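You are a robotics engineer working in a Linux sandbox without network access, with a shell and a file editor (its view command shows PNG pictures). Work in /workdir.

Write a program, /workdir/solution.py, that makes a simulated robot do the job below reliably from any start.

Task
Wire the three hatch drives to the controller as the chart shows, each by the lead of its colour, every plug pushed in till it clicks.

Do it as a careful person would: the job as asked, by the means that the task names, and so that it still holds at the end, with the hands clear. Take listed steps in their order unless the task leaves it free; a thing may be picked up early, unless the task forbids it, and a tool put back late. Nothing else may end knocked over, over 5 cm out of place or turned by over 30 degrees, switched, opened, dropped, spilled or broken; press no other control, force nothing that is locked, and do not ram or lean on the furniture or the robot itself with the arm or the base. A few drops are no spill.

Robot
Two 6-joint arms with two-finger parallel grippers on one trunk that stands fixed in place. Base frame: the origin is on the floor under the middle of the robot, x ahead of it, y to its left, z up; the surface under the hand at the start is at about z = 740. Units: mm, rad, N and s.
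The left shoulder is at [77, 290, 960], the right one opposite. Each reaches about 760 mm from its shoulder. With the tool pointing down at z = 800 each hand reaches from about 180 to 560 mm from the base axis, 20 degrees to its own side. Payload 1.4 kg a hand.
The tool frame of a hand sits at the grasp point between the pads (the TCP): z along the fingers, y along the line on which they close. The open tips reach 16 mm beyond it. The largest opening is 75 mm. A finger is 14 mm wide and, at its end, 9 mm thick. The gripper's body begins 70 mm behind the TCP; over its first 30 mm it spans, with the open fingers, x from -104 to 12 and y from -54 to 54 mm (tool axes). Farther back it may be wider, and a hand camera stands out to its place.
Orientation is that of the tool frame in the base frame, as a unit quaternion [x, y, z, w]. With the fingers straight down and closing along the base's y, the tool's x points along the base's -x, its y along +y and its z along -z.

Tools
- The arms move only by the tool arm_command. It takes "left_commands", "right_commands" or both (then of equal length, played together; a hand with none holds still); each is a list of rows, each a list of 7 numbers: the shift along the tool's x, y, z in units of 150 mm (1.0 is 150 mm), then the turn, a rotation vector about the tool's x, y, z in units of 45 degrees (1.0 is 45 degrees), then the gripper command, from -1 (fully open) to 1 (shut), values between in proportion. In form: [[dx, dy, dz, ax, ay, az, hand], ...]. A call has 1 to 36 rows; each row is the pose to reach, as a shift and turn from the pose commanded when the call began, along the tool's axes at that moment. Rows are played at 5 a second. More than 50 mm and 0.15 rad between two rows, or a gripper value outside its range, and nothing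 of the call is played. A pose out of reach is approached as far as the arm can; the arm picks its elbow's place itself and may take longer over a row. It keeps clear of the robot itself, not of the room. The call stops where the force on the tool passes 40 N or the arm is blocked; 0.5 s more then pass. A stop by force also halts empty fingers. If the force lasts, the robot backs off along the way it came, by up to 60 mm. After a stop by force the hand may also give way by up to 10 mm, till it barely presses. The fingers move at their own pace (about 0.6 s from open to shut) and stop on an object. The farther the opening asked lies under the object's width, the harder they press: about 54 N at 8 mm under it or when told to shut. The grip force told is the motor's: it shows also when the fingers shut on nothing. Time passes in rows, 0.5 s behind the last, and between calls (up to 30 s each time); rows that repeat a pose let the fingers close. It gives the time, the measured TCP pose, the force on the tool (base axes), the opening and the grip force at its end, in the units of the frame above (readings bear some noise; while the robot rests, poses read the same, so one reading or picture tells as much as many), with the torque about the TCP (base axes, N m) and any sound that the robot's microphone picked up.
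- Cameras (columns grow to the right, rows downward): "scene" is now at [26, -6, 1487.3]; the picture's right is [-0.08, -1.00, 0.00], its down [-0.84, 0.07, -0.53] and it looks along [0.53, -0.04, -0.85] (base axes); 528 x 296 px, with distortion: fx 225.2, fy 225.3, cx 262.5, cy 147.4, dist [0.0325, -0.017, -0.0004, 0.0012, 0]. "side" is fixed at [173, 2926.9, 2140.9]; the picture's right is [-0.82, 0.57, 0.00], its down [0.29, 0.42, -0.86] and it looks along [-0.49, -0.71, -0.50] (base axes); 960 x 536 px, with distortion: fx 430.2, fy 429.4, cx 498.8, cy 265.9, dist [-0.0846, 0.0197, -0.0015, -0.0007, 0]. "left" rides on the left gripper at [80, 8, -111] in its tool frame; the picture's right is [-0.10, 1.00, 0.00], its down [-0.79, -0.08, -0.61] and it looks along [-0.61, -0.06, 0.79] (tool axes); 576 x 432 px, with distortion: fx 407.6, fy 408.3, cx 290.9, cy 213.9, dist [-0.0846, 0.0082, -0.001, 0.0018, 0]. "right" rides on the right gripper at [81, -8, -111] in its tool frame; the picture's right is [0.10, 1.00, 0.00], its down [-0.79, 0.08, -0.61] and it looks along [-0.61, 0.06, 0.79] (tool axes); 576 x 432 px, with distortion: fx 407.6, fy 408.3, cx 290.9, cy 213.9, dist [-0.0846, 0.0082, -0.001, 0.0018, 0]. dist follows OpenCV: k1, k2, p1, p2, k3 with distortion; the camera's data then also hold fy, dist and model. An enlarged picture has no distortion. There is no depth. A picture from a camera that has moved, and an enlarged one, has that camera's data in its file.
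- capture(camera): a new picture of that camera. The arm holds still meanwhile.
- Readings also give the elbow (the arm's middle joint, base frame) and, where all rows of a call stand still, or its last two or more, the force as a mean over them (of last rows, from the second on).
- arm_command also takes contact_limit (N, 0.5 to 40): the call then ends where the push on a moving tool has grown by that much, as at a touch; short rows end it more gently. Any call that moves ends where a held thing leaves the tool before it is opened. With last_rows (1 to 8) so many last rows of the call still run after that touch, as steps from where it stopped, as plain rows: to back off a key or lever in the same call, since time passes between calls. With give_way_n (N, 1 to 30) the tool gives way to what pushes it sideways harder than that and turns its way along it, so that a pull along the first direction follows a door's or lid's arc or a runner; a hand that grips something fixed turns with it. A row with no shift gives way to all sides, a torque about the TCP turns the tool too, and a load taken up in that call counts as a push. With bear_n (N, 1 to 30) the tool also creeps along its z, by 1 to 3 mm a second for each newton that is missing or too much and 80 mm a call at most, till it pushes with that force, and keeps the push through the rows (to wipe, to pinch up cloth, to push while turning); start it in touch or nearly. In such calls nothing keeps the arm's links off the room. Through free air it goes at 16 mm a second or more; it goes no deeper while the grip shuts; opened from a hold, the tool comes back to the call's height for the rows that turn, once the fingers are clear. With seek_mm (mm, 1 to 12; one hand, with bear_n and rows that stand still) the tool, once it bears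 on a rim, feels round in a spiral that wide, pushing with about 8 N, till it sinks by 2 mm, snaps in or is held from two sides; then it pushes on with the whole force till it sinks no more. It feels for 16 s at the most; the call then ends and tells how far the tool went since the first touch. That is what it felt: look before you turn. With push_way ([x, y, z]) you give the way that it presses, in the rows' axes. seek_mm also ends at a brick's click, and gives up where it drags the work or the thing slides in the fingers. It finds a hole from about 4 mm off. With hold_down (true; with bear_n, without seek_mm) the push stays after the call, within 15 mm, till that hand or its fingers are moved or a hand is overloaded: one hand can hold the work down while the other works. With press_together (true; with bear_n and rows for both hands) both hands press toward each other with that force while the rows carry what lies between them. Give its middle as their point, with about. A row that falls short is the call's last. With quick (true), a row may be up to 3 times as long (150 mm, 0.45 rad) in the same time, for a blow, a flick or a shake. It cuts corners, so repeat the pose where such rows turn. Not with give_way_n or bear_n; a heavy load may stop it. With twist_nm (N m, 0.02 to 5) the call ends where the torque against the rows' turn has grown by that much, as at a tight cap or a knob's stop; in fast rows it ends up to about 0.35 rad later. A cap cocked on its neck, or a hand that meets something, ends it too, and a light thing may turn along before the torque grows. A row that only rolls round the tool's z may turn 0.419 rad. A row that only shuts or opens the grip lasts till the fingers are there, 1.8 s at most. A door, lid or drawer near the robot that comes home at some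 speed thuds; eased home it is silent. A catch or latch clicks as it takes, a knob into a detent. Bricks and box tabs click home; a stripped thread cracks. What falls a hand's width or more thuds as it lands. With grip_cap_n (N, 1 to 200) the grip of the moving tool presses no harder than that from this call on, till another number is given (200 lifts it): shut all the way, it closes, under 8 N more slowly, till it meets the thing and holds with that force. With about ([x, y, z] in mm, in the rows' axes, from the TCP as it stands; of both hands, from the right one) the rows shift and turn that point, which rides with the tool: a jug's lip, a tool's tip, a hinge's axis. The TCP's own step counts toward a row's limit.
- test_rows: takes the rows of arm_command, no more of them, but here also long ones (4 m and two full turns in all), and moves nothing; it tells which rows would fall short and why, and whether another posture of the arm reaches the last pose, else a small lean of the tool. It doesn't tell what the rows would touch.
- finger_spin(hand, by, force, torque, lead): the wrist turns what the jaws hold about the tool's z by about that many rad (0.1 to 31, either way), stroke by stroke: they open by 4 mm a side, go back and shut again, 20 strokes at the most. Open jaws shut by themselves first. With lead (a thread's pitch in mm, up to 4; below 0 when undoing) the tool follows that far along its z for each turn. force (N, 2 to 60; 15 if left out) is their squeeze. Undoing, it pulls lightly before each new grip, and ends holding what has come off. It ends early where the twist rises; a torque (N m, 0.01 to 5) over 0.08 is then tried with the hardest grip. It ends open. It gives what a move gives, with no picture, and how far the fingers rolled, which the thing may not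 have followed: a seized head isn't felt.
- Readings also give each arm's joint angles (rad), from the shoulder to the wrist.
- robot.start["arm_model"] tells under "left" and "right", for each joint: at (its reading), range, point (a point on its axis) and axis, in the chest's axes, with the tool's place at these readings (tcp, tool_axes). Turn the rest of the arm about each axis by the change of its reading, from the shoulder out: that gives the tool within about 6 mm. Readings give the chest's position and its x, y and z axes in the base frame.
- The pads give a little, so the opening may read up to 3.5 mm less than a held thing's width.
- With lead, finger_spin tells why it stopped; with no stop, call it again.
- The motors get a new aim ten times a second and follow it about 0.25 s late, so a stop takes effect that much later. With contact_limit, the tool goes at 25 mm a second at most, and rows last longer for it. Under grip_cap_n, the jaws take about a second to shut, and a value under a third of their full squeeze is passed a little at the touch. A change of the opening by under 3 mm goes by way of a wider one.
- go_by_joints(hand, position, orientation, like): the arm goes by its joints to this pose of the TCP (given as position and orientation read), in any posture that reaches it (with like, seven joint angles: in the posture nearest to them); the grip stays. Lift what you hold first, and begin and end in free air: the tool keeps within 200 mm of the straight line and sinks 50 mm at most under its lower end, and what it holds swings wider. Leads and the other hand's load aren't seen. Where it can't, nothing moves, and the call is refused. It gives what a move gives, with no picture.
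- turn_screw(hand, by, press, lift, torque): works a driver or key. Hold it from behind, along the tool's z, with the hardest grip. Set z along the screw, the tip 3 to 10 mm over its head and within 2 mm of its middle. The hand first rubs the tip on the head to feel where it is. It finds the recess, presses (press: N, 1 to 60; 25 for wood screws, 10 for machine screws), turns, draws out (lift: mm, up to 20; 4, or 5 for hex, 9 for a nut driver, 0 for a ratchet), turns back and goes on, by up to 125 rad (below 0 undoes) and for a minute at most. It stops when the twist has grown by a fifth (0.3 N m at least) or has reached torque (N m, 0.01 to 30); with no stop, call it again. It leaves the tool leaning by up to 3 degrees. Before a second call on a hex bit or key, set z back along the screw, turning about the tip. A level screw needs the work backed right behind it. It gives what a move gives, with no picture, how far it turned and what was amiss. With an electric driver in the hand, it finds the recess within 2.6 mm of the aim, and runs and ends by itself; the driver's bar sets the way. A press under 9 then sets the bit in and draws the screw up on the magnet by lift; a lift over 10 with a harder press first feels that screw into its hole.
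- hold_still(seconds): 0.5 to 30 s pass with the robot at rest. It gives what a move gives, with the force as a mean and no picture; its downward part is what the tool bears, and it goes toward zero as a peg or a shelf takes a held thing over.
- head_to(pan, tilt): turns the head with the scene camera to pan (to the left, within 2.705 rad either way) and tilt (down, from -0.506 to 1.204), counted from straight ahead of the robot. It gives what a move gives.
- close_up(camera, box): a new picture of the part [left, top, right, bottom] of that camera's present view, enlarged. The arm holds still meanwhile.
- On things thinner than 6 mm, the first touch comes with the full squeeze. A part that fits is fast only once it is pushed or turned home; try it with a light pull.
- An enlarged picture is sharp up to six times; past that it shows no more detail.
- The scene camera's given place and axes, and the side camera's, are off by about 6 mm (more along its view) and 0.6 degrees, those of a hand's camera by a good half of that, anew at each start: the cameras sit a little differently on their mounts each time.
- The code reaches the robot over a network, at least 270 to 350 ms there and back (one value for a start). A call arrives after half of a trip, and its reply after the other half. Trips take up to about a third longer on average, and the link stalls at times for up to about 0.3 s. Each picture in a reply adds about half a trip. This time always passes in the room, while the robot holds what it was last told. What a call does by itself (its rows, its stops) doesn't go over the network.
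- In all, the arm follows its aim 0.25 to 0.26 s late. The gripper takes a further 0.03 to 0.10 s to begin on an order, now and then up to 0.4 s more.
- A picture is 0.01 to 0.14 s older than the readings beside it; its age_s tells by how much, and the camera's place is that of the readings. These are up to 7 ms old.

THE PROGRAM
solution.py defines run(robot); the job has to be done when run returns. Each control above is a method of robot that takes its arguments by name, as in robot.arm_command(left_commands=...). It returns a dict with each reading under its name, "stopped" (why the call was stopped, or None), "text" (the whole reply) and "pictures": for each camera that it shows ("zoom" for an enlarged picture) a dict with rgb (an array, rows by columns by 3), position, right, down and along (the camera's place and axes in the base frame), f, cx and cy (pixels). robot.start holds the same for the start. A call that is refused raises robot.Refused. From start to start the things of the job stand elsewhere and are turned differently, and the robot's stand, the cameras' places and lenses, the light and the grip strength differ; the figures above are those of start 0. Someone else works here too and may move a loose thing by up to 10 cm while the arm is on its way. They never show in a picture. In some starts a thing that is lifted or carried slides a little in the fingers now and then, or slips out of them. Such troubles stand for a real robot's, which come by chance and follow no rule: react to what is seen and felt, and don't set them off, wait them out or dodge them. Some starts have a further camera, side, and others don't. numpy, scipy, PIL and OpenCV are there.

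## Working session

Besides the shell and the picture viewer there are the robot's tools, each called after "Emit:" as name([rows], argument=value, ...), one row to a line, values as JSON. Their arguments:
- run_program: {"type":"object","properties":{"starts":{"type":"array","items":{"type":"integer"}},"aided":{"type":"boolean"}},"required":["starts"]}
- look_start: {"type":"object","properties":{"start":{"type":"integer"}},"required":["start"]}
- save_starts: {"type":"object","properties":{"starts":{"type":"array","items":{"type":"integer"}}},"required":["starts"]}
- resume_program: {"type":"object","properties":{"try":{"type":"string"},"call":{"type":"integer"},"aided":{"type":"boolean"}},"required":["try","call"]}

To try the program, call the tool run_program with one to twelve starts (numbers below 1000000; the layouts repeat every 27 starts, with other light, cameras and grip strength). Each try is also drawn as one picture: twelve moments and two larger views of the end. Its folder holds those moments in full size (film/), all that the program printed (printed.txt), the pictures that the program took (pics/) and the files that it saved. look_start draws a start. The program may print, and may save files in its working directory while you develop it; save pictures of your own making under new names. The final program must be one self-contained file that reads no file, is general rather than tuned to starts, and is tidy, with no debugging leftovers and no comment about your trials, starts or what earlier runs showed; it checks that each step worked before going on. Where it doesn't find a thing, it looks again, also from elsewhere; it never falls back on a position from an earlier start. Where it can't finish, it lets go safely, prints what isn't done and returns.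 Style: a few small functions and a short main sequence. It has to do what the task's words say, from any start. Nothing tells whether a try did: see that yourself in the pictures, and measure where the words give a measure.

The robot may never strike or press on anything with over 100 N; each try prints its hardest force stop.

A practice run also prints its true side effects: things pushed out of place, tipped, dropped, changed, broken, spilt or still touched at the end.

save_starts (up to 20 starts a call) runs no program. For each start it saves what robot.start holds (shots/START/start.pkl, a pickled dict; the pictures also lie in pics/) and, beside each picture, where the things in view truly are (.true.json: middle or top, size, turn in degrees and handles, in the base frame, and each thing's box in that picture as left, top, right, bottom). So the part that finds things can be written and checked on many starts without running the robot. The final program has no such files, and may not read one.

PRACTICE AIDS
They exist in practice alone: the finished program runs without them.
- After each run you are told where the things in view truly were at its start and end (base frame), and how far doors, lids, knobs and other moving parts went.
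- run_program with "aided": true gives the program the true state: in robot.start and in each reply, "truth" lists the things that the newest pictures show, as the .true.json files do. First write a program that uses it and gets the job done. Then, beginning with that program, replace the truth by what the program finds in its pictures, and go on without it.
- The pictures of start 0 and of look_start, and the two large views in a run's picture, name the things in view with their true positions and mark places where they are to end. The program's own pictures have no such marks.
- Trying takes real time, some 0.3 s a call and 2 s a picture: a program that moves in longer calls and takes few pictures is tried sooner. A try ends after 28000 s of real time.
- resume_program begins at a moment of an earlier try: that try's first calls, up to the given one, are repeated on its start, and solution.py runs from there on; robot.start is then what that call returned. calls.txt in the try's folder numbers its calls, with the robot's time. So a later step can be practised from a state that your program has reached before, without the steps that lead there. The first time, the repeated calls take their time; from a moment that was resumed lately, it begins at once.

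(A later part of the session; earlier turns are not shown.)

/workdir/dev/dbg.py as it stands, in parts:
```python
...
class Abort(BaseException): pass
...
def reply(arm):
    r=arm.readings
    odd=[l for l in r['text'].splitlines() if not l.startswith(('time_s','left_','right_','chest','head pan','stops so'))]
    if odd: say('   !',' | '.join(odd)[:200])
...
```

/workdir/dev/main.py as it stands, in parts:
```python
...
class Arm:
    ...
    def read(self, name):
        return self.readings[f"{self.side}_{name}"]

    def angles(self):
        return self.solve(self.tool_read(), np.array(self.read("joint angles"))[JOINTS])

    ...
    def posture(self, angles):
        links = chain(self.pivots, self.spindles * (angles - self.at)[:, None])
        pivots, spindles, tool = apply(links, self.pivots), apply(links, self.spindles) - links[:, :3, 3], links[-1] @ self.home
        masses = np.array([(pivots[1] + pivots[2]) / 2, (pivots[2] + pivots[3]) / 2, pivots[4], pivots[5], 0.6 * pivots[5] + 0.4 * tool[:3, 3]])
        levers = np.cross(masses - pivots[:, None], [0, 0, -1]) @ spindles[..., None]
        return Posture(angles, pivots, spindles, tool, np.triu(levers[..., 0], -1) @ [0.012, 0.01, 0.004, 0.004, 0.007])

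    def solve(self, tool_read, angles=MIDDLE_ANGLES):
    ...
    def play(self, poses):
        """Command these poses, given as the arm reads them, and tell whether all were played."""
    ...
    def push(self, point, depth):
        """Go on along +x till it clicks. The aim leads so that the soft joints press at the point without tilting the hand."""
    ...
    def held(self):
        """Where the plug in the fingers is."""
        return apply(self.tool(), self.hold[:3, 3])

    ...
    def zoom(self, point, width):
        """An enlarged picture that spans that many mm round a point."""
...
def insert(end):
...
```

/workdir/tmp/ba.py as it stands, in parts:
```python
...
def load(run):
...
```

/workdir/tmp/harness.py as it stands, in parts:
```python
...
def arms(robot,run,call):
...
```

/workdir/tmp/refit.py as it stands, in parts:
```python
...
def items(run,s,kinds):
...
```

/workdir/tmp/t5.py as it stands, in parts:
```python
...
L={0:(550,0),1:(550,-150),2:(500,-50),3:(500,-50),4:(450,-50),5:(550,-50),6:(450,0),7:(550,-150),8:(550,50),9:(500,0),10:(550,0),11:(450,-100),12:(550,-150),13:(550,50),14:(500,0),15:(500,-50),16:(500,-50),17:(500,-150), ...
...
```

```bash
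cd /workdir; cat > tmp/final.py <<'E'
import pickle,glob,sys; sys.path.insert(0,'dev'); sys.path.insert(0,'tmp')
import numpy as np
from t5 import L
for f in sorted(glob.glob(f'runs/{sys.argv[1]}_*/log.pkl')):
    s=int(f.split('start')[1].split('/')[0]); face,y0=L[s%27]; log=pickle.load(open(f,'rb')); last={}
    for n,k,r in log[-22:]:
        if n in('capture','close_up'):
            for t in r.get('truth',[]):
                if t['name'].endswith('plug'): last[t['name'][0],int(t['centre'][1]-y0>0)]=t
    print(s,' '.join(f"{k[0]}{k[1]}:{t['centre'][0]-face:.1f},{t['centre'][1]-y0:.1f},{t['centre'][2]:.1f},{t['tilt']}" for k,t in sorted(last.items())))
print(t)
E
python3 tmp/final.py 026
```

```text
0 b0:-16.0,-100.0,782.0,90 b1:-16.0,90.0,782.0,89 r0:-18.0,-163.0,782.0,91 r1:-16.0,380.0,782.0,90 y0:-16.0,-230.0,782.0,90 y1:-16.0,235.0,782.0,90
13 b0:-16.0,-100.0,782.0,91 b1:-17.0,90.0,783.0,89 r0:-16.0,-164.0,782.0,90 r1:-16.0,380.0,782.0,90 y0:-16.0,-230.0,782.0,90 y1:-17.0,235.0,782.0,90
15 b0:-16.0,-100.0,782.0,89 b1:-17.0,91.0,782.0,90 r0:-16.0,-164.0,782.0,90 r1:-16.0,379.0,782.0,90 y0:-16.0,-230.0,782.0,90 y1:-17.0,235.0,782.0,89
17 b0:-16.0,-100.0,782.0,90 b1:-16.0,90.0,782.0,90 r0:-16.0,-164.0,782.0,90 r1:-17.0,378.0,782.0,90 y0:-16.0,-230.0,782.0,90 y1:-16.0,235.0,782.0,91
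2 b0:-16.0,-100.0,782.0,90 b1:-16.0,91.0,782.0,90 r0:-16.0,-164.0,782.0,90 r1:-16.0,379.0,782.0,90 y0:-16.0,-230.0,782.0,91 y1:-17.0,235.0,781.0,92
22 b0:-17.0,-100.0,782.0,89 b1:-16.0,90.0,782.0,90 r0:-17.0,-164.0,782.0,90 r1:-16.0,379.0,782.0,90 y0:-16.0,-230.0,782.0,90 y1:-16.0,235.0,782.0,90
23 b0:-16.0,-100.0,782.0,90 b1:-16.0,91.0,782.0,90 r0:-16.0,-164.0,782.0,90 r1:-17.0,379.0,782.0,90 y0:-16.0,-230.0,782.0,90 y1:-16.0,235.0,782.0,90
25 b0:-16.0,-100.0,782.0,90 b1:-17.0,90.0,782.0,89 r0:-17.0,-164.0,782.0,90 r1:-16.0,379.0,782.0,90 y0:-16.0,-230.0,782.0,90 y1:-17.0,236.0,782.0,90
3 b0:-16.0,-100.0,782.0,90 b1:-16.0,90.0,782.0,90 r0:-18.0,-163.0,782.0,91 r1:-16.0,380.0,782.0,90 y0:-16.0,-230.0,782.0,91 y1:-16.0,235.0,782.0,91
4 b0:-16.0,-100.0,782.0,89 b1:-16.0,91.0,782.0,90 r0:-16.0,-164.0,782.0,90 r1:-17.0,379.0,782.0,90 y0:-16.0,-230.0,782.0,90 y1:-16.0,235.0,782.0,90
5 b0:-16.0,-100.0,782.0,90 b1:-16.0,90.0,782.0,89 r0:-16.0,-164.0,782.0,90 r1:-17.0,379.0,782.0,90 y0:-16.0,-230.0,782.0,90 y1:-17.0,235.0,782.0,90
9 b0:-17.0,-100.0,783.0,88 b1:-17.0,90.0,782.0,91 r0:-17.0,-163.0,781.0,94 r1:-17.0,379.0,782.0,90 y0:-16.0,-230.0,782.0,90 y1:-16.0,235.0,782.0,90
{'name': 'blue plug', 'centre': [483.0, -100.0, 783.0], 'size': [15.0, 15.0, 52.0], 'yaw': 91.0, 'tilt': 88, 'foot_top_z': [774.0, 791.0]}
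```

View /workdir/runs/026_start3/film.png

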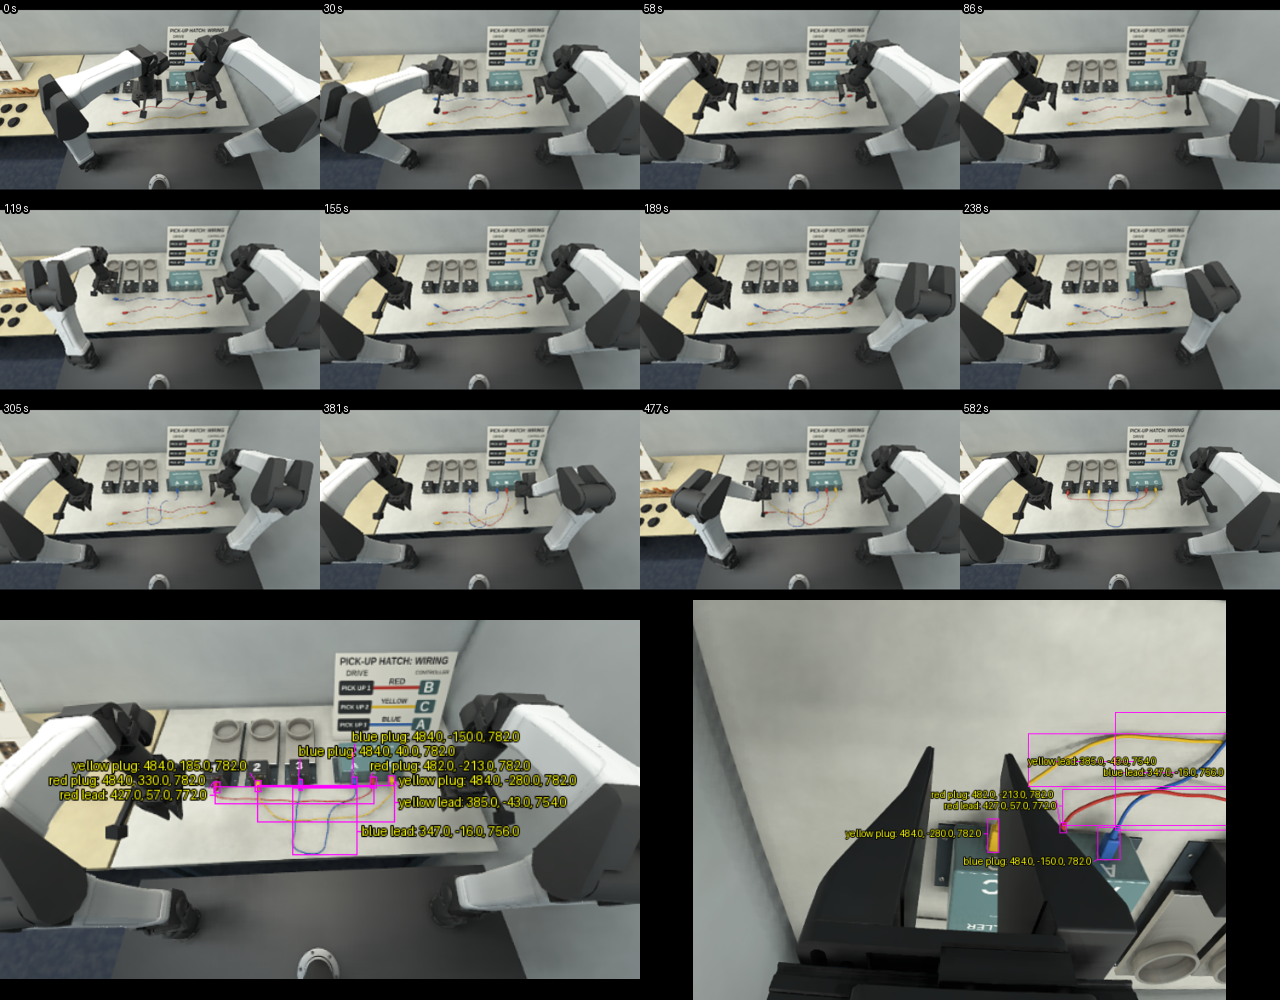

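```bash
cd /workdir; cat > tmp/seat.py <<'E'
import pickle,glob,sys; sys.path.insert(0,'dev'); sys.path.insert(0,'tmp')
import numpy as np
from t5 import L
run=sys.argv[1]
for s in map(int,sys.argv[2:]):
    face,y0=L[s%27]; log=pickle.load(open(f'runs/{run}_start{s}/log.pkl','rb')); out=[]; last=None
    for i,(n,k,r) in enumerate(log):
        h=[l for l in r.get('text','').splitlines() if l.startswith('heard')]
        if h: out.append(f'[{i} {list(k)[0][0]} {h[0][7:]}]')
        if n in('capture','close_up'):
            for t in r.get('truth',[]):
                c=t['centre']
                if t['name']=='red plug' and c[1]-y0<0 and c[0]-face>-30:
                    q=(c[0]-face,c[1]-y0,c[2],t['tilt'],t['yaw'])
                    if q!=last: out.append(f'{i}:{q}'); last=q
    print(s,' '.join(out))
E
python3 tmp/seat.py 026 0 3 9 22 25; grep -h "heard" runs/02*/trace.txt | grep -o "heard: [a-z ,]*" | sort | uniq -c; grep -v '  mv' runs/026_start3/trace.txt | grep -A22 "red controller B try plug_in" | cut -c1-170
```

```text
0 [74 l snap] [101 r snap] 124:(-27.0, -166.0, 782.0, 89, 9.0) [125 r snap] 129:(-18.0, -166.0, 782.0, 89, -19.0) 139:(-18.0, -166.0, 782.0, 89, -21.0) [148 r snap] [174 l snap] 189:(-18.0, -164.0, 782.0, 90, -124.0) 193:(-18.0, -163.0, 782.0, 91, -133.0) 196:(-18.0, -163.0, 782.0, 91, -136.0) 198:(-18.0, -163.0, 782.0, 91, -137.0) [199 l snap]
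3 [88 r snap] [113 l snap] 136:(-27.0, -166.0, 782.0, 89, -15.0) [137 r snap] 141:(-18.0, -165.0, 782.0, 89, -38.0) 151:(-18.0, -165.0, 782.0, 89, -41.0) 154:(-18.0, -165.0, 782.0, 89, -43.0) 159:(-18.0, -165.0, 782.0, 89, -46.0) [162 r snap] 167:(-18.0, -165.0, 782.0, 89, -47.0) 182:(-18.0, -165.0, 782.0, 89, -52.0) 191:(-18.0, -165.0, 782.0, 89, -55.0) 195:(-18.0, -165.0, 782.0, 90, -59.0) 198:(-18.0, -165.0, 782.0, 90, -60.0) 200:(-18.0, -165.0, 782.0, 90, -61.0) [201 l snap] 205:(-18.0, -165.0, 782.0, 90, -63.0) 217:(-18.0, -164.0, 782.0, 91, -118.0) 221:(-18.0, -163.0, 782.0, 91, -129.0) 226:(-18.0, -163.0, 782.0, 91, -130.0) [227 l snap]
9 [111 l snap] [136 r snap] 161:(-25.0, -166.0, 782.0, 90, 111.0) [162 r snap] 166:(-16.0, -165.0, 782.0, 90, 103.0) 181:(-16.0, -165.0, 782.0, 90, 107.0) 190:(-16.0, -165.0, 782.0, 90, 108.0) 205:(-16.0, -165.0, 782.0, 90, 113.0) [207 r pop] 213:(-16.0, -165.0, 782.0, 91, 135.0) 222:(-16.0, -165.0, 782.0, 91, 127.0) 225:(-16.0, -165.0, 782.0, 91, 128.0) 229:(-16.0, -165.0, 782.0, 91, 130.0) [232 r snap] 237:(-16.0, -165.0, 782.0, 91, 131.0) 254:(-16.0, -165.0, 782.0, 91, 133.0) 263:(-16.0, -165.0, 782.0, 91, 134.0) 270:(-16.0, -165.0, 782.0, 91, 135.0) [273 l snap] 292:(-16.0, -165.0, 782.0, 91, 141.0) 301:(-16.0, -165.0, 782.0, 91, 150.0) 305:(-16.0, -164.0, 782.0, 90, 113.0) 309:(-16.0, -164.0, 782.0, 90, 107.0) 311:(-16.0, -164.0, 782.0, 90, 105.0) [312 l snap] 317:(-16.0, -164.0, 782.0, 90, 104.0) 344:(-17.0, -163.0, 779.0, 97, 174.0) 352:(-17.0, -163.0, 780.0, 94, 170.0) 363:(-17.0, -163.0, 780.0, 94, 169.0) 389:(-17.0, -163.0, 781.0, 94, 169.0) 398:(-17.0, -163.0, 781.0, 94, 168.0) [427 r snap]
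22 [72 l snap] [114 r snap] 137:(-26.0, -165.0, 783.0, 88, 11.0) [138 r snap] 142:(-16.0, -165.0, 783.0, 88, 5.0) 153:(-16.0, -165.0, 783.0, 88, 6.0) [162 r snap] 181:(-16.0, -165.0, 783.0, 89, 7.0) 199:(-16.0, -165.0, 782.0, 89, 8.0) 205:(-16.0, -165.0, 782.0, 89, 9.0) [208 l snap] 228:(-16.0, -165.0, 782.0, 89, 11.0) 237:(-16.0, -164.0, 782.0, 90, -51.0) 242:(-17.0, -164.0, 782.0, 90, -95.0) [248 l snap] 253:(-17.0, -164.0, 782.0, 90, -94.0)
25 [104 l snap] [177 r snap] 199:(-29.0, -164.0, 783.0, 89, 35.0) 201:(-25.0, -165.0, 783.0, 89, 27.0) [202 r snap] 206:(-16.0, -165.0, 782.0, 89, 35.0) 217:(-16.0, -165.0, 782.0, 89, 37.0) 220:(-16.0, -165.0, 782.0, 89, 38.0) 227:(-16.0, -165.0, 782.0, 89, 39.0) [228 r snap] 242:(-16.0, -165.0, 782.0, 89, 42.0) 246:(-16.0, -165.0, 782.0, 89, 43.0) 249:(-16.0, -165.0, 782.0, 89, 44.0) [252 l snap] 267:(-16.0, -164.0, 782.0, 90, 80.0) 271:(-16.0, -164.0, 782.0, 90, 133.0) 274:(-16.0, -164.0, 782.0, 90, 134.0) [277 l snap] 283:(-17.0, -164.0, 782.0, 90, 135.0)
      1 heard: pop
    301 heard: snap
    107 heard: snap 
117 red controller B try plug_in t 243.8
118    ! right joints allow a turn about the tool's z of: [2.094, -2.094]
119  found [ 395.3 -389.8  747.1] -71.8 T[ 392 -389  747] 90
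120    ! right joints allow a turn about the tool's z of: [0.873, -3.491]
121    ! right joints allow a turn about the tool's z of: [0.873, -3.491]
122   roll -0.6 [np.float64(0.91), np.float64(0.91), np.float64(0.59)]
122  hover (40, 0, 0, 0) [ 397.5 -388.1  747. ] -72.1 tilt [-0.  0.] 0.91 T[ 392 -389  747] 90
123    ! right joints allow a turn about the tool's z of: [0.873, -3.491]
124    ! right joints allow a turn about the tool's z of: [0.873, -3.491]
124  down [ 1.3 -0.2  0.3]
125    ! right joints allow a turn about the tool's z of: [0.873, -3.491]
125  width 13.5
126    ! right joints allow a turn about the tool's z of: [0.873, -3.491]
127    ! right joints allow a turn about the tool's z of: [1.745, -2.443]
128  hold tip [-14.2  -0.2  -4.3] pitch 39.2 0.34 tilt 0.9
129  ring [ 504.9 -212.2  781.6] 1.00 rel [-58.   16.7  55.2] T[ 440 -198  837] 90
130    ! right joints allow a turn about the tool's z of: [1.745, -2.269]
131  hold tip [-14.1  -0.3  -4.2] pitch 39.0 0.36 tilt 0.7
132  ring [ 505.1 -214.5  781.9] 0.37 rel [-45.8   1.1  -5.9] T[ 451 -214  777] 90
133    ! right joints allow a turn about the tool's z of: [1.92, -2.269]
134  before [-28.   -0.8   0.5] T[ 469 -216  783] 90
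135    ! right joints allow a turn about the tool's z of: [1.92, -2.269]
136  slid [-23.8  -0.6  -0.2] T[ 473 -216  782] 89
```

```bash
cd /workdir; sed -i "s/'left_','right_',/'left_','right_','left joints','right joints',/" dev/dbg.py; tr(){ grep -v -E '  mv|joints allow' runs/$1/trace.txt; }; tr 026_start3 | grep -E "^13[4-9]" | cut -c1-250; tr 026_start0 | grep -E "^12[2-7]" | cut -c1-250; echo; grep -h pressed runs/026_*/trace.txt | cut -c1-80 | awk '{print}' | sed 's/ \+/ /g' | cut -d']' -f1 | awk '{print $3,$4}' | tr -d '[' 2>/dev/null | head -0; tr 026_start9 | sed -n '/^16[3-9]/,$p' | grep -v -E "roll|ring|before|slid" | cut -c1-190 | head -120
```

```text
134  before [-28.   -0.8   0.5] T[ 469 -216  783] 90
136  slid [-23.8  -0.6  -0.2] T[ 473 -216  782] 89
137  pressed [-15.    0.1   0.3] ['heard: snap'] [0.3, 0.3, -2.8]
139 yellow controller C try plug_in t 344.7
122  before [-30.    0.7   0.6] T[ 517 -165  783] 89
124  slid [-23.3  -0.5  -0.2] T[ 523 -166  782] 89
125  pressed [-14.2   0.3  -0. ] ['heard: snap'] [0.0, 0.2, -1.3]
127 yellow controller C try plug_in t 302.7

168  found [ 457.  -119.4  747.4] -22.7 T[ 455 -122  749] 86
170  found [ 455.5 -117.5  747. ] -19.0 T[ 455 -122  749] 86
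170  take (100, -9, 30, 0, 0, 0) [12.6 10.8] [358.7 -95.3 754.9]
176  down [5.4 3.2 7.3]
177  width 0.0
177 TROUBLE the fingers missed the lead
181  found [ 441.5 -118.5  747. ] -16.5 T[ 441 -121  748] 87
181  take (100, -9, 30, 0, 0, 0) [21.4 20.5] [ 344.4 -108.3  754.9]
185  down [-0.8 -0.   4.5]
186  width 0.0
186 TROUBLE the fingers missed the lead
190  found [ 441.6 -118.8  747.1] -18.1 T[ 441 -121  748] 88
190  take (110, -9, 15, 0, 0, 0) [10.7 13.1] [339.2 -95.4 755.1]
194  down [2.2 3.  7.6]
195  width 0.0
195 TROUBLE the fingers missed the lead
199  found [ 442.5 -120.9  747. ] -19.9 T[ 442 -123  748] 87
199  take (60, -9, 15, 30, 8, 0) [6.1 2.9] [ 387.7 -100.2  755. ]
203  down [0.6 0.8 6.1]
204  width 2.8
206  put down [ 402.4 -214.1  747.5] -55.0
213  found [ 401.5 -212.3  747.3] -47.8 T[ 403 -214  749] 85
216  hover (40, 0, 0, 0) [ 401.4 -210.8  748.7] -46.5 tilt [-6.1  0. ] 0.59 T[ 403 -214  749] 85
218  down [-1.  -0.7  0.6]
219  width 13.4
222  hold tip [-13.1  -0.4  -3.4] pitch 39.1 0.40 tilt 0.5
225  hold tip [-12.6  -0.6  -3.4] pitch 39.0 0.31 tilt -0.1
232  pressed [-15.5   0.1   0.3] ['heard: snap'] [1.0, 0.8, -2.7]
235 yellow drive 2 try plug_in t 291.4
237  found [384.5 299.8 747.3] 86.5 T[387 298 747] 90
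239  found [384.6 299.  747.3] 85.8 T[387 298 747] 90
239  take (4, -2, 0, 30, 0, 0) [46.9  4. ] [381.7 300.4 761.3]
244  down [0.1 0.8 0.3]
245  width 13.6
247  put down [362.4 284.  747.5] 55.0
252 yellow drive 2 try plug_in t 613.5
254  found [361.1 290.5 747.1] 67.9 T[363 289 747] 90
257  hover (40, 0, 0, 0) [363.  293.  747.7] 68.9 tilt [0.7 0. ] 0.91 T[363 289 747] 90
259  down [ 0.1 -1.2  1.2]
260  width 13.5
263  hold tip [-12.5   0.   -3.9] pitch 40.5 0.37 tilt 0.3
266  hold tip [-13.    0.3  -4.1] pitch 40.2 0.34 tilt 0.1
273  pressed [-13.   -0.3  -0.2] ['heard: snap'] [0.0, -1.0, -2.7]
275 red drive 1 try plug_in t 658.7
277  found [419.2 280.8 747.1] 64.5 T[422 278 747] 90
277  take (4, -2, 0, 0, 0, 0) [ 7.7 49. ] [420.1 282.6 761.1]
282  down [ 1.1  0.6 -2.5]
283  width 13.3
285  put down [403.  367.  747.5] 55.0
290 red drive 1 try plug_in t 693.4
292  found [400.4 369.4 747.1] 72.4 T[402 367 747] 90
295  hover (40, 0, 0, 0) [401.2 372.6 747.5] 73.4 tilt [0.8 0. ] 0.91 T[402 367 747] 90
297  down [-0.9 -0.5  1.6]
298  width 13.4
301  hold tip [-13.5  -0.2  -3.6] pitch 38.6 0.34 tilt 0.7
305  hold tip [-13.4   0.   -3.5] pitch 38.3 0.31 tilt 0.3
312  pressed [-14.3  -3.    0.6] ['heard: snap'] [0.3, -0.5, -2.9]
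324 check drive 3 [-15.9  -1.3  -0.9] 0.91 T[483  90 782] 90
326 check drive 2 [-16.9   0.4   0.1] 0.90 T[484 235 782] 90
328 check drive 1 [-18.   -1.7   0.8] 0.91 T[484 379 782] 90
333  found [ 445.2 -111.7  746.9] 128.9 T[ 441 -122  758] 53
335  found [ 443.3 -116.9  747.7] 113.0 T[ 441 -122  758] 53
335  take (4, -2, 15, 0, 0, 0) [6.7 0.9] [ 444.3 -119.   762.8]
342  down [2.9 0.3 3.8]
343  width 13.6
345  put down [414.8 -81.9 747.5] -55.0
352  found [401.5 -79.4 747.7] -48.0 T[401 -84 751] 79
352  take (50, -9, 15, 0, 0, 0) [31.6 22. ] [370.3 -42.8 755.7]
358  down [-1.2  0.2  7.6]
359  width 0.0
359 TROUBLE the fingers missed the lead
363  found [406.5 -87.7 747.5] -48.3 T[405 -90 748] 87
366  hover (40, 0, 0, 0) [404.2 -84.2 748.4] -47.4 tilt [5.6 0. ] 0.67 T[405 -90 748] 87
369  down [ 0.2 -1.7  2.8]
370  width 13.5
373  hold tip [-28.2  -1.8   1.4] pitch 43.3 0.39 tilt -3.7
373 TROUBLE the plug needs a new grip
373  put down [ 404.8 -103.7  747.5] -55.0
380  found [394.1 -92.9 747.7] -58.2 T[392 -96 750] 80
380  take (50, -9, 15, 0, 0, 0) [23.8 13.4] [369.9 -51.3 755.7]
384  down [0.2 0.5 7.9]
385  width 0.4
385 TROUBLE the fingers missed the lead
389  found [366.7 -69.4 747.2] -11.4 T[364 -76 753] 76
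392  hover (40, 0, 0, 0) [361.1 -69.3 753.6] -9.5 tilt [-6.9  0. ] 0.50 T[364 -76 753] 76
394  down [-0.1 -1.5 -1.6]
395  width 13.3
398  hold tip [-19.8  -0.1  -5.5] pitch 40.8 0.22 tilt -1.3
398 TROUBLE the plug needs a new grip
398  put down [ 404.8 -103.7  747.5] -55.0
405  found [398.  -95.3 748.1] -58.2 T[396 -98 751] 87
408  hover (40, 0, 0, 0) [395.5 -96.1 751.7] -57.2 tilt [-4.  0.] 0.90 T[396 -98 751] 87
410  down [ 0.7 -0.3 -0.6]
411  width 13.4
414  hold tip [-16.4  -0.4  -5.5] pitch 40.2 0.29 tilt -0.7
417  hold tip [-17.3  -0.8  -5.1] pitch 40.1 0.30 tilt -0.1
420  hold tip [-17.6  -0.9  -5.1] pitch 39.7 0.30 tilt 0.1
427  pressed [-6.6 -2.9  2.8] ['heard: snap'] [-16.1, -2.4, -1.0]
439 check drive 3 [-15.9  -1.7  -1. ] 0.91 T[483  90 782] 91
441 check drive 2 [-17.1   0.3   0.3] 0.90 T[484 235 782] 90
443 check drive 1 [-18.   -1.8   0.3] 0.91 T[483 379 782] 90
444 cpu 82.1 time 1051.1
```

```bash
cd /workdir; grep -v -E '  mv|joints allow' runs/026_start9/trace.txt | sed -n '1,/^16[8]/p' | grep -E "try|TROUBLE|found|take|down|width|pressed|!" | cut -c1-150; grep -v -E '  mv|joints allow' runs/026_start9/trace.txt | grep -E "^20[4-9]|^21[0-2]" | cut -c1-250
```

```text
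 38 blue drive 3 try take_lead t 53.5
 40  found [440.2 324.6 747.2] 91.6 T[443 323 747] 90
 40  take (4, -2, 15, 0, 0, 0) [11.3 10.2] [440.3 322.3 762.2]
 44  down [0.4 1.4 3.4]
 45  width 13.6
 47  put down [362.1 309.6 747.5] 55.0
 53 blue controller A try take_lead t 113.2
 55  found [ 455.2 -261.1  747.3] -85.4 T[ 458 -263  747] 90
 55  take (4, -2, 15, 0, 0, 0) [ 6.9 29.2] [ 455.  -258.7  762.3]
 59  down [-0.6 -0.1  1.5]
 60  width 13.4
 62  put down [ 406.1 -246.1  747.5] -55.0
 67 yellow controller C try take_lead t 185.0
 69  found [ 457.  -208.9  747.2] -68.5 T[ 459 -212  747] 90
 69  take (50, -9, 30, 0, 0, 0) [ 9.7 41.8] [ 439.3 -159.2  755.1]
 73  down [-0.8  0.9  3.2]
 74  width 2.0
 76  put down [ 402.4 -214.1  747.5] -55.0
 82 blue drive 3 try plug_in t 152.4
 84  found [352.6 335.7 747.2] 82.6 T[355 333 747] 90
 90  down [-0.1  0.6 -0.5]
 91  width 13.7
111  pressed [-12.7   0.4   0.4] ['heard: snap'] [0.2, -0.2, -2.9]
114 blue controller A try plug_in t 228.7
116  found [ 397.6 -258.1  747.3] -75.3 T[ 401 -261  748] 90
122  down [-0.6 -0.8 -0.1]
123  width 13.7
136  pressed [-14.   -0.6   0.2] ['heard: snap'] [0.9, 1.4, -2.6]
138 red controller B try plug_in t 337.8
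140  found [ 367.  -304.2  747.2] -94.2 T[ 371 -305  747] 90
147  down [-0.2 -0.6  0.2]
148  width 13.7
162  pressed [-14.   -0.5   0.4] ['heard: snap'] [0.4, 1.2, -2.8]
164 yellow controller C try plug_in t 392.5
168  found [ 457.  -119.4  747.4] -22.7 T[ 455 -122  749] 86
204  width 2.8
206  put down [ 402.4 -214.1  747.5] -55.0
211 yellow controller C try plug_in t 522.8
```

View /workdir/runs/026_start9/dbg1.jpg

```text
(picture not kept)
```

```bash
cd /workdir; cat tmp/press.py; grep -h -B1 "pressed" runs/026_*/trace.txt runs/024_*/trace.txt | grep -v -E "joints allow a turn about the tool's z of: \[[-0-9., ]*\]$|^--|slid" | cut -c1-140 | sed 's/^ *[0-9]* *//' | awk '{ if ($1=="!") {b=($0 ~ /blocked/)?"B":(($0 ~ /force/)?"F":"")} else {print b, $0; b=""} }' | sed 's/\[ */[/' | awk '{k=($0 ~ /snap/)?"snap":"none"; s=($1=="B"||$1=="F")?$1:"-"; c[k" "s]++} END{for(k in c) print k,c[k]}'; python3 - <<'E'
import pickle,glob,collections
c=collections.Counter()
for f in glob.glob('/workdir/runs/02[46]_*/log.pkl'):
    for n,k,r in pickle.load(open(f,'rb')):
        if n=='arm_command' and (r.get('stopped') or 'heard' in r['text']):
            c[len(list(k.values())[0]),str(r['stopped'])[:70],'heard' in r['text']]+=1
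for k,v in c.most_common(): print(v,k)
E
```

```text
import sys,re,glob,numpy as np
sys.path.insert(0,'tmp'); sys.path.insert(0,'dev')
from t5 import L
np.set_printoptions(precision=1,suppress=True,linewidth=220,sign=' ',floatmode='fixed')
Y={'drive 1':380,'drive 2':235.3,'drive 3':90.5,'controller A':-100,'controller B':-164.5,'controller C':-230}
def vec(t): return np.array(t.replace(',',' ').split(),float)
def presses(run):
  for f in sorted(glob.glob(f'runs/{run}_start*/trace.txt')):
    s=int(re.search(r'start(\d+)',f)[1]); face,y0=L[s%27]; cur=None; hold=None
    for l in open(f):
        m=re.search(r'\d+ (red|yellow|blue) (drive \d|controller \w) try',l)
        if m: name=m[2]; col=m[1]; S=np.array([face-2,y0+Y[name],782])
        m=re.search(r'hold tip \[(.*?)\] pitch (\S+)',l)
        if m: hold=np.r_[vec(m[1]),float(m[2])]
        m=re.search(r'(\d+)  (before|slid) \[(.*?)\]( T\[(.*?)\] (\d+))?',l)
        if m:
            if m[2]=='before':
                if cur: yield cur
                cur=dict(s=s,name=name,col=col,call=int(m[1]),pressed=[],hold=hold,S=S,snap=False)
            cur[m[2]]=vec(m[3]); cur[m[2]+'T']=vec(m[5])-S if m[5] else np.zeros(3); cur[m[2]+'tilt']=m[6]
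        m=re.search(r'pressed \[(.*?)\] \[(.*?)\] \[(.*?)\]',l)
        if m: cur['pressed'].append((vec(m[1]),'S' if 'snap' in m[2] else '',vec(m[3]))); cur['snap']|='snap' in m[2]
        if 'stopped' in l and cur: cur['stop']=1
    if cur: yield cur
if __name__=='__main__':
    for c in presses(sys.argv[1]):
        if len(sys.argv)>2 and not eval(sys.argv[2]): continue
        if 'slid' in c: print(c['s'],c['call'],c['col'][0],c['name'][-1],'hold',c['hold'][[0,2,3]],c['slid'],'T',c['slidT'].astype(int),c['slidtilt'],*['%s%s F%.0f'%(p[0].round().astype(int),p[1],p[2][0]) for p in c['pressed']],'stop'*('stop' in c))
none - 4
snap - 54
none B 7
snap B 82
54 (8, 'None', True)
50 (8, 'stopped in row 8 (right hand): the arm was blocked; the commanded pose', True)
29 (8, 'stopped in row 8 (left hand): the arm was blocked; the commanded pose ', True)
2 (8, 'stopped in row 8 (left hand): the arm was blocked (hand on something o', True)
2 (8, 'stopped in row 8 (left hand): the arm was blocked; the commanded pose ', False)
2 (3, 'stopped in row 3 (left hand): the arm was blocked; the commanded pose ', False)
2 (8, 'stopped in row 8 (right hand): the arm was blocked; the commanded pose', False)
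1 (15, 'None', True)
1 (3, 'stopped in row 3 (left hand): the arm was blocked; the commanded pose ', True)
1 (3, 'stopped in row 3 (right hand): the arm was blocked; the commanded pose', False)
```

```bash
cd /workdir; cat tmp/harness.py; sed -n 130,142p runs/026_start3/calls.txt | cut -c1-160; python3 - <<'E'
import pickle,sys
sys.path.insert(0,'/workdir/dev')
L=pickle.load(open('/workdir/runs/026_start3/log.pkl','rb'))
for i in range(134,140):
    n,k,r=L[i]; print(i,n,r['right_position'],r['right_force'],r['right_grip_width'],r['stopped'])
print(L[137][2]['text'][:1500])
E
```

```text
import sys,pickle,numpy as np,cv2
sys.path.insert(0,'/workdir/dev')
import main as M, dbg
dbg.ECHO=True
def arms(robot,run,call):
    L=pickle.load(open(f'/workdir/runs/{run}/log.pkl','rb')); S=pickle.load(open(f'/workdir/runs/{run}/store.pkl','rb'))
    now=robot.start
    class R:
        start=L[0][2]; Refused=robot.Refused
        def __getattr__(s,n): return getattr(robot,n)
    r=dbg.Proxy(R()); out={}
    for side in('left','right'):
        a=M.Arm(r,side)
        for n,k,q in L[1:call+1]:
            if n=='arm_command':
                a.readings.update(q)
                if side+'_commands' in k:
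                    row=np.array(k[side+'_commands'][-1]); a.opening=(1-row[6])*37.5
                    a.aim=a.tool_read() if q['stopped'] else a.aim@M.rigid(row[:3]*150,M.turn(row[3:6]*np.pi/4))
        ss=[s for s in S if s['side']==side]
        if ss:
            a.errors=ss[0]['errors']; ss=[s for s in ss if s['call']<=call]
            if ss: a.hold=ss[-1]['hold']
        out[side]=a
    return r,out['left'],out['right'],[s for s in S if s['call']<=call]
def save(name,p): cv2.imwrite(name,p.rgb[...,::-1])
130 331.7 s arm_command
131 332.1 s close_up
132 332.9 s close_up
133 335.3 s arm_command
134 335.8 s close_up
135 337.7 s arm_command
136 338.1 s close_up
137 341.3 s arm_command
138 342.7 s arm_command
139 344.7 s arm_command
140 349.1 s arm_command
141 349.5 s capture
142 356.3 s arm_commandTraceback (most recent call last):
  File "<stdin>", line 5, in <module>
KeyError: 'right_position'
```

```bash
cd /workdir; python3 - <<'E'
import pickle,sys
sys.path.insert(0,'/workdir/dev')
L=pickle.load(open('/workdir/runs/026_start3/log.pkl','rb'))
for i in (133,135,137,138,139):
    n,k,r=L[i]; print(i,n,r['right_position'],r['right_force'],r['right_grip_width'],r['stopped'])
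print([l for l in L[137][2]['text'].splitlines() if not l.startswith('left')])
E
cat > solution.py <<'E'
import sys; sys.path.insert(0,'/workdir/tmp')
from harness import *
def run(robot):
    r,left,arm,S=arms(robot,'026_start3',137)
    sock=[s for s in S if s['kind']=='ring'][-1]['socket']
    def peek(t):
        arm.zoom(arm.held(),60); tt=[q for q in dbg.LOG[-1][2]['truth'] if q['name']=='red plug' and q['centre'][1]<0]
        print(t,arm.held()-sock,arm.read('force'),tt[0]['centre'],tt[0]['tilt'],arm.sounds)
    peek('after block')
    arm.push(sock,0.1); peek('second push')
    aimed=arm.solve(arm.aim,arm.angles()); p=arm.posture(aimed)
    give=np.cross(p.spindles,sock-p.pivots)[:,0]/M.STIFFNESS
    for f in (-2,-4,-6,-8,-10,-12,-14):
        q=arm.posture(aimed+f*give).tool; ok=arm.play([q,q]); peek(f'pull {f} {ok}')
        if not ok or any('pop' in s for s in arm.sounds): break
E
```

```text
133 arm_command [456.4, -216.8, 790.2] [-2.8, -0.8, 0.3] 13.5 None
135 arm_command [460.7, -216.6, 789.6] [-3.3, 1.0, 0.3] 13.5 None
137 arm_command [469.5, -216.0, 790.1] [0.3, 0.3, -2.8] 13.5 stopped in row 8 (right hand): the arm was blocked; the commanded pose is now the measured one
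138 arm_command [469.5, -216.3, 790.1] [0.0, 0.1, 0.1] 27.4 None
139 arm_command [463.7, -216.2, 850.5] [-0.1, 0.2, -1.5] 27.4 None
['time_s: 341.3', 'right_position: [469.5, -216.0, 790.1]', 'right_orientation: [0.01, 0.942, -0.007, 0.335]', 'right_force: [0.3, 0.3, -2.8]', 'right_ft_torque: [-0.01, 0.03, 0.04]', 'right_grip_width: 13.5', 'right_gripper_force: 57.1', 'right_joint angles: [0.251, 0.466, 0.0, 2.201, -0.188, 1.749, 0.213]', 'right_elbow: [195.3, -265.7, 1197.8]', "right joints allow a turn about the tool's z of: [1.92, -2.269]", 'chest position: [0.1, 0.0, 960.1]', 'chest axes: [[1.0, 0.0001, -0.0001], [-0.0001, 1.0, 0.0], [0.0001, 0.0, 1.0]]', 'head pan, tilt: [-0.049, 1.042]', 'heard: snap', 'stops so far: 2', 'stopped in row 8 (right hand): the arm was blocked; the commanded pose is now the measured one']
```

Emit:
resume_program(try="026_start3", call=137, aided=true)

```text
start 3: the program ran to its end; ended at 354 s after 19 calls; force stops 0; side effects: none; picture: runs/027_start3/film.png
truly, at the start (base frame, mm): red lead middle [399.0, -88.0, 743.0]; red plug middle [346.0, 207.0, 747.0], turned -93.0 degrees; red plug middle [451.0, -383.0, 747.0], turned -101.0 degrees; yellow lead middle [297.0, -10.0, 743.0]; yellow plug middle [275.0, 292.0, 747.0], turned -42.0 degrees; yellow plug middle [325.0, -313.0, 747.0], turned 134.0 degrees; blue lead middle [434.0, -20.0, 744.0]; blue plug middle [454.0, 281.0, 747.0], turned -72.0 degrees; blue plug middle [381.0, -317.0, 747.0], turned -152.0 degrees
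truly, at the end (base frame, mm): red lead middle [359.0, -90.0, 744.0]; red plug middle [345.0, 209.0, 747.0], turned -162.0 degrees; red plug middle [396.0, -387.0, 747.0], turned -123.0 degrees; yellow lead middle [290.0, -11.0, 743.0]; yellow plug middle [275.0, 292.0, 747.0], turned -133.0 degrees; yellow plug middle [325.0, -313.0, 747.0], turned -64.0 degrees; blue lead middle [362.0, -11.0, 756.0]; blue plug middle [484.0, 40.0, 782.0], turned 148.0 degrees; blue plug middle [484.0, -150.0, 782.0], turned -10.0 degrees; wiring chart middle [802.0, -307.0, 873.0], turned -92.0 degrees
after block [-14.9  -2.2   0.6] [0.3, 0.3, -2.8] [396.0, -387.0, 747.0] 90 []
  2  pressed [111.  -31.  354.4] [] [-0.4, -0.6, 0.8]
  3  pressed [ 77.  -46.8 434. ] [] [2.2, 1.7, -1.6]
second push [124.9 -15.2 222.9] [-4.5, -1.0, -0.2] [396.0, -387.0, 747.0] 90 []
pull -2 True [123.1 -12.5 206.5] [-5.2, -1.9, 0.6] [396.0, -387.0, 747.0] 90 []
pull -4 True [121.1 -10.6 190.2] [-2.1, -1.5, 1.3] [396.0, -387.0, 747.0] 90 []
pull -6 True [117.3  -9.  170.9] [-1.1, -0.5, 1.0] [396.0, -387.0, 747.0] 90 []
pull -8 True [112.5  -6.  153.4] [-3.7, -0.3, -0.2] [396.0, -387.0, 747.0] 90 []
pull -10 True [107.6  -3.  138.1] [-1.4, -0.5, -0.5] [396.0, -387.0, 747.0] 90 []
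pull -12 True [100.9  -1.  120.7] [-2.8, -1.1, 0.9] [396.0, -387.0, 747.0] 90 []
pull -14 True [ 94.2   0.1 105.6] [-0.8, -0.8, -0.4] [396.0, -387.0, 747.0] 90 []
```

```bash
cd /workdir; cat > solution.py <<'E'
import sys; sys.path.insert(0,'/workdir/dev')
import main as M, dbg, numpy as np
old=M.press_home
def press(end):
    ok=old(end); arm=end.arm; sock=end.socket
    def peek(t): print(t,arm.held()-sock,arm.read('force'),dbg.peek(end),arm.sounds,(arm.readings['stopped'] or '')[:50])
    peek('after')
    aimed=arm.solve(arm.aim,arm.angles()); p=arm.posture(aimed)
    give=np.cross(p.spindles,sock-p.pivots)[:,0]/M.STIFFNESS
    for f in (-2,-4,-6,-8,-10,-12,-14,-16,-18):
        q=arm.posture(aimed+f*give).tool; ok=arm.play([q,q]); peek(f'pull {f} {ok}')
        if not ok or any('pop' in s for s in arm.sounds): break
    raise dbg.Abort()
M.press_home=press
run=M.run
E
```

```text
(no output)
```

Emit:
run_program(starts=[5,18], aided=true)

```text
start 5: the program ran to its end; ended at 167 s after 74 calls; force stops 0; side effects: hatch lead blue a is still touched; picture: runs/028_start5/film.png
truly, at the start (base frame, mm): red lead middle [415.0, 51.0, 743.0]; red plug middle [398.0, 354.0, 747.0], turned -126.0 degrees; red plug middle [427.0, -252.0, 747.0], turned 170.0 degrees; yellow lead middle [360.0, -104.0, 743.0]; yellow plug middle [321.0, 197.0, 747.0], turned 90.0 degrees; yellow plug middle [405.0, -404.0, 747.0], turned 98.0 degrees; blue lead middle [396.0, 5.0, 744.0]; blue plug middle [450.0, 297.0, 747.0], turned -179.0 degrees; blue plug middle [365.0, -292.0, 747.0], turned -77.0 degrees
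truly, at the end (base frame, mm): red lead middle [415.0, 51.0, 743.0]; red plug middle [398.0, 354.0, 747.0], turned -131.0 degrees; red plug middle [427.0, -252.0, 747.0], turned 148.0 degrees; yellow lead middle [357.0, -104.0, 743.0]; yellow plug middle [405.0, -404.0, 747.0], turned -37.0 degrees; blue lead middle [401.0, -60.0, 753.0]; blue plug middle [532.0, 41.0, 783.0], turned 164.0 degrees; blue plug middle [379.0, -308.0, 750.0], turned -7.0 degrees; wiring chart middle [804.0, -312.0, 873.0], turned -97.0 degrees
after [-12.7  -0.1  -0.4] [1.1, -0.9, -0.2] T[534  41 782] 89 ['heard: snap'] 
pull -2 True [-13.8  -1.5  -1.1] [-0.5, -0.1, 0.5] T[534  41 782] 89 ['heard: snap'] 
pull -4 True [-15.1  -2.9  -1.1] [0.4, 0.6, 1.3] T[534  41 782] 89 ['heard: snap'] 
pull -6 True [-16.1  -3.   -1.6] [2.6, 0.4, 0.6] T[534  41 782] 89 ['heard: snap'] 
pull -8 True [-17.4  -2.7  -2.3] [4.3, 0.9, 0.9] T[533  41 782] 89 ['heard: snap'] 
pull -10 True [-18.5  -2.6  -2.2] [10.0, -1.8, -0.1] T[533  41 783] 88 ['heard: snap'] 
pull -12 True [-20.1  -2.9  -2.4] [10.3, -1.0, 1.2] T[532  41 783] 88 ['heard: snap'] 
pull -14 False [-16.1  -2.1   0. ] [1.0, -0.9, 1.0] T[532  41 783] 88 ['heard: snap'] stopped in row 2 (left hand): the arm was blocked;
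ABORT

start 18: the program ran to its end; ended at 166 s after 76 calls; force stops 0; side effects: hatch lead blue a is still touched; picture: runs/028_start18/film.png
truly, at the start (base frame, mm): red lead middle [386.0, 27.0, 744.0]; red plug middle [419.0, 327.0, 747.0], turned 7.0 degrees; red plug middle [378.0, -272.0, 747.0], turned -120.0 degrees; yellow lead middle [357.0, -122.0, 743.0]; yellow plug middle [327.0, 180.0, 747.0], turned 151.0 degrees; yellow plug middle [395.0, -424.0, 747.0], turned -101.0 degrees; blue lead middle [364.0, -47.0, 744.0]; blue plug middle [356.0, 250.0, 747.0], turned 109.0 degrees; blue plug middle [424.0, -341.0, 747.0], turned 53.0 degrees
truly, at the end (base frame, mm): red lead middle [362.0, 32.0, 744.0]; red plug middle [419.0, 326.0, 747.0], turned 40.0 degrees; red plug middle [377.0, -267.0, 748.0], turned -79.0 degrees; yellow lead middle [352.0, -122.0, 743.0]; yellow plug middle [327.0, 180.0, 747.0], turned 75.0 degrees; yellow plug middle [395.0, -424.0, 747.0], turned 109.0 degrees; blue lead middle [369.0, -76.0, 751.0]; blue plug middle [458.0, -3.0, 751.0], turned 152.0 degrees; blue plug middle [438.0, -329.0, 747.0], turned 10.0 degrees
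after [-10.8  -0.2  -0.7] [1.2, -0.6, -1.0] T[534  -9 782] 89 ['heard: snap'] 
pull -2 True [-13.   -3.   -1.1] [0.6, 0.2, 0.7] T[534  -9 782] 89 ['heard: snap'] 
pull -4 True [-14.3  -3.8  -1.8] [1.3, 2.5, -0.4] T[534  -9 782] 89 ['heard: snap'] 
pull -6 True [-14.9  -4.3  -2. ] [4.9, -0.9, 0.6] T[533  -9 782] 89 ['heard: snap'] 
pull -8 True [-16.5  -4.3  -2.9] [5.6, -0.1, 1.2] T[533  -9 782] 89 ['heard: snap'] 
pull -10 True [-17.1  -4.8  -3.2] [7.7, 0.0, 0.2] T[533  -9 782] 89 ['heard: snap'] 
pull -12 True [-18.3  -5.3  -3.3] [11.5, -1.6, 1.2] T[533  -9 782] 89 ['heard: snap'] 
pull -14 True [-19.9  -5.6  -3.6] [10.9, 0.3, 3.0] T[531  -9 783] 89 ['heard: snap'] 
pull -16 True [-90.    1.4 -34.4] [-1.9, 2.7, 4.0] T[458  -3 751] 77 ['heard: snap', 'heard: pop'] 
ABORT
```

```bash
cd /workdir; for s in 4 22 23 25 15 17; do echo "== $s"; grep -v -E '  mv|joints allow|roll|ring |before|slid' runs/026_start$s/trace.txt | grep -B7 -A3 TROUBLE | cut -c1-150; done
```

```text
== 4
152  hold tip [-15.   -1.1  -4.5] pitch 38.7 0.32 tilt 0.4
158  pressed [-11.4   1.1  -0.5] ['heard: snap'] [1.0, 0.2, -3.9]
161 yellow drive 2 try plug_in t 197.1
163  found [339.5 180.5 747.4] 69.0 T[341 184 747] 90
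163  take (4, -2, 15, 0, 0, 0) [34.4  0. ] [338.6 178.3 762.4]
168  down [-0.7  1.1  9.7]
169  width 0.1
169 TROUBLE the fingers missed the lead
171 yellow drive 2 try plug_in t 412.3
173  found [331.8 183.9 747.4] 73.1 T[335 188 747] 90
173  take (100, -9, 0, 0, 0, 0) [32.3  1.7] [306.8  93.3 754.4]
--
192  width 2.7
194  put down [352.9 146.5 747.5] 55.0
199 yellow drive 2 try plug_in t 478.9
201  found [346.6 155.7 747.4] 54.6 T[348 159 748] 90
201  take (4, -2, 15, 0, 0, 0) [28.  0.] [345.3 153.8 762.4]
205  down [-1.8  0.8 10. ]
206  width 0.0
206 TROUBLE the fingers missed the lead
208 yellow drive 2 try plug_in t 502.6
210  found [344.2 156.2 747.3] 56.1 T[347 161 748] 90
210  take (50, -9, 30, 0, 0, 0) [29.2  4.8] [316.2 111.5 755.2]
== 22
171  down [-1.2  1.  -0.2]
172  width 13.3
174  put down [434.6  97.1 747.5] 55.0
179 yellow drive 2 try plug_in t 428.0
181  found [439.7  96.5 747.2] 52.5 T[441  97 748] 88
184  hover (40, 0, 0, 0) [441.   99.7 747.3] 52.4 tilt [-2.2  0. ] 0.92 T[441  97 748] 88
186  down [ 7.8 -0.5 10.7]
186 TROUBLE the fingers did not get down to the table
188 yellow drive 2 try plug_in t 449.2
190  found [440.8  98.7 747.1] 50.6 T[442  97 748] 89
193  hover (40, 0, 0, 0) [442.   99.9 747.3] 50.3 tilt [-1.8  0. ] 0.93 T[442  97 748] 89
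== 23
234 red drive 1 try plug_in t 549.2
236  found [300.  273.6 747.3] 80.7 T[307 272 747] 90
239  hover (40, 0, 0, 0) [300.3 273.6 749.1] 81.1 tilt [0.2 0. ] 0.90 T[307 272 747] 90
241  down [ 0.  -0.6  0.6]
242  width 13.7
246  hold tip [-10.   -0.   -4.4] pitch 39.7 0.36 tilt 0.3
250  hold tip [-7.8  0.  -3.5] pitch 34.6 0.19 tilt 5.6
250 TROUBLE the plug needs a new grip
251  put down [348.  267.3 747.5] 55.0
257 red drive 1 try plug_in t 609.3
259  found [345.7 276.9 747.3] 42.5 T[351 275 747] 90
== 25
115  down [-1.  -0.4  2. ]
116  width 1.5
118  put down [ 459.1 -345.6  747.5] -55.0
125  found [ 410.1 -363.2  747.8] -96.7 T[ 418 -361  750] 90
128  hover (40, 0, 0, 0) [ 407.5 -363.2  748.6] -96.5 tilt [0.3 0. ] 0.54 T[ 418 -361  750] 90
132  down [ 0.2 -0.2 -0.5]
133  width 18.3
134 TROUBLE the plug needs a new grip
134  put down [ 459.1 -348.2  747.5] -55.0
141  found [ 458.5 -351.9  747.6] -62.8 T[ 465 -349  749] 90
144  hover (40, 0, 0, 0) [ 456.4 -353.2  748. ] -61.1 tilt [1.6 0. ] 0.57 T[ 465 -349  749] 90
148  down [-0.9 -0.3 -1. ]
149  width 12.7
152  hold tip [-12.3  -0.   -8.7] pitch 40.0 0.07 tilt 0.4
152 TROUBLE the plug is not seen in the fingers
152  put down [ 429.1 -356.9  747.5] -55.0
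159  found [ 433.1 -367.8  747.8] -71.6 T[ 440 -365  750] 90
162  hover (40, 0, 0, 0) [ 430.6 -366.   749.1] -71.2 tilt [0.7 0. ] 0.92 T[ 440 -365  750] 90
== 15
 34 right sockets [ 506.8 -151.1  782.   507.  -216.1  782.   507.1 -281.1  782. ] fit 0.2 [-0.2 -0.7  0.7  0.1] 8 28 mount [ 3.5 -1.5  5.8 -0.3  0.  
 37 chart [('red', 'B'), ('yellow', 'C'), ('blue', 'A')]
 38 red drive 1 try take_lead t 55.2
 40  found [467.1 252.1 747.1] 78.3 T[468 253 747] 90
 40  take (4, -2, 0, 20, 0, 0) [11.1 64. ] [465.4 254.1 761.1]
 44  down [-0.2 -0.4  9.9]
 45  width 0.0
 45 TROUBLE the fingers missed the lead
 47 blue drive 3 try plug_in t 137.6
 49  found [328.2 220.3 747.1] 97.1 T[329 222 747] 90
 52  hover (40, -20, 0, 0) [329.6 225.5 746.9] 98.6 tilt [0.9 0. ] 0.91 T[329 222 747] 90
== 17
 86  pressed [-6.   4.1  1.6] ['heard: snap'] [-16.8, 3.2, -1.6]
 93  found [ 316.5 -433.1  747.2] -97.7 T[ 324 -429  747] 90
 96  hover (40, 0, 0, 0) [ 317.1 -429.1  750.5] -96.6 tilt [-2.3  0. ] 0.92 T[ 324 -429  747] 90
 98  down [-1.6  0.6  0.4]
 99  width 13.6
102  hold tip [-17.1  -0.7  -2. ] pitch 37.3 0.34 tilt 1.6
105  hold tip [-18.8  -0.8  -1.5] pitch 36.7 0.37 tilt 0.2
105 TROUBLE the plug needs a new grip
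106  put down [ 398.1 -418.1  747.5] -55.0
114  found [ 394.6 -417.7  747.1] -53.5 T[ 400 -414  748] 90
117  hover (40, 0, 0, 0) [ 394.3 -417.   747.4] -54.4 tilt [-0.1  0. ] 0.91 T[ 400 -414  748] 90
```

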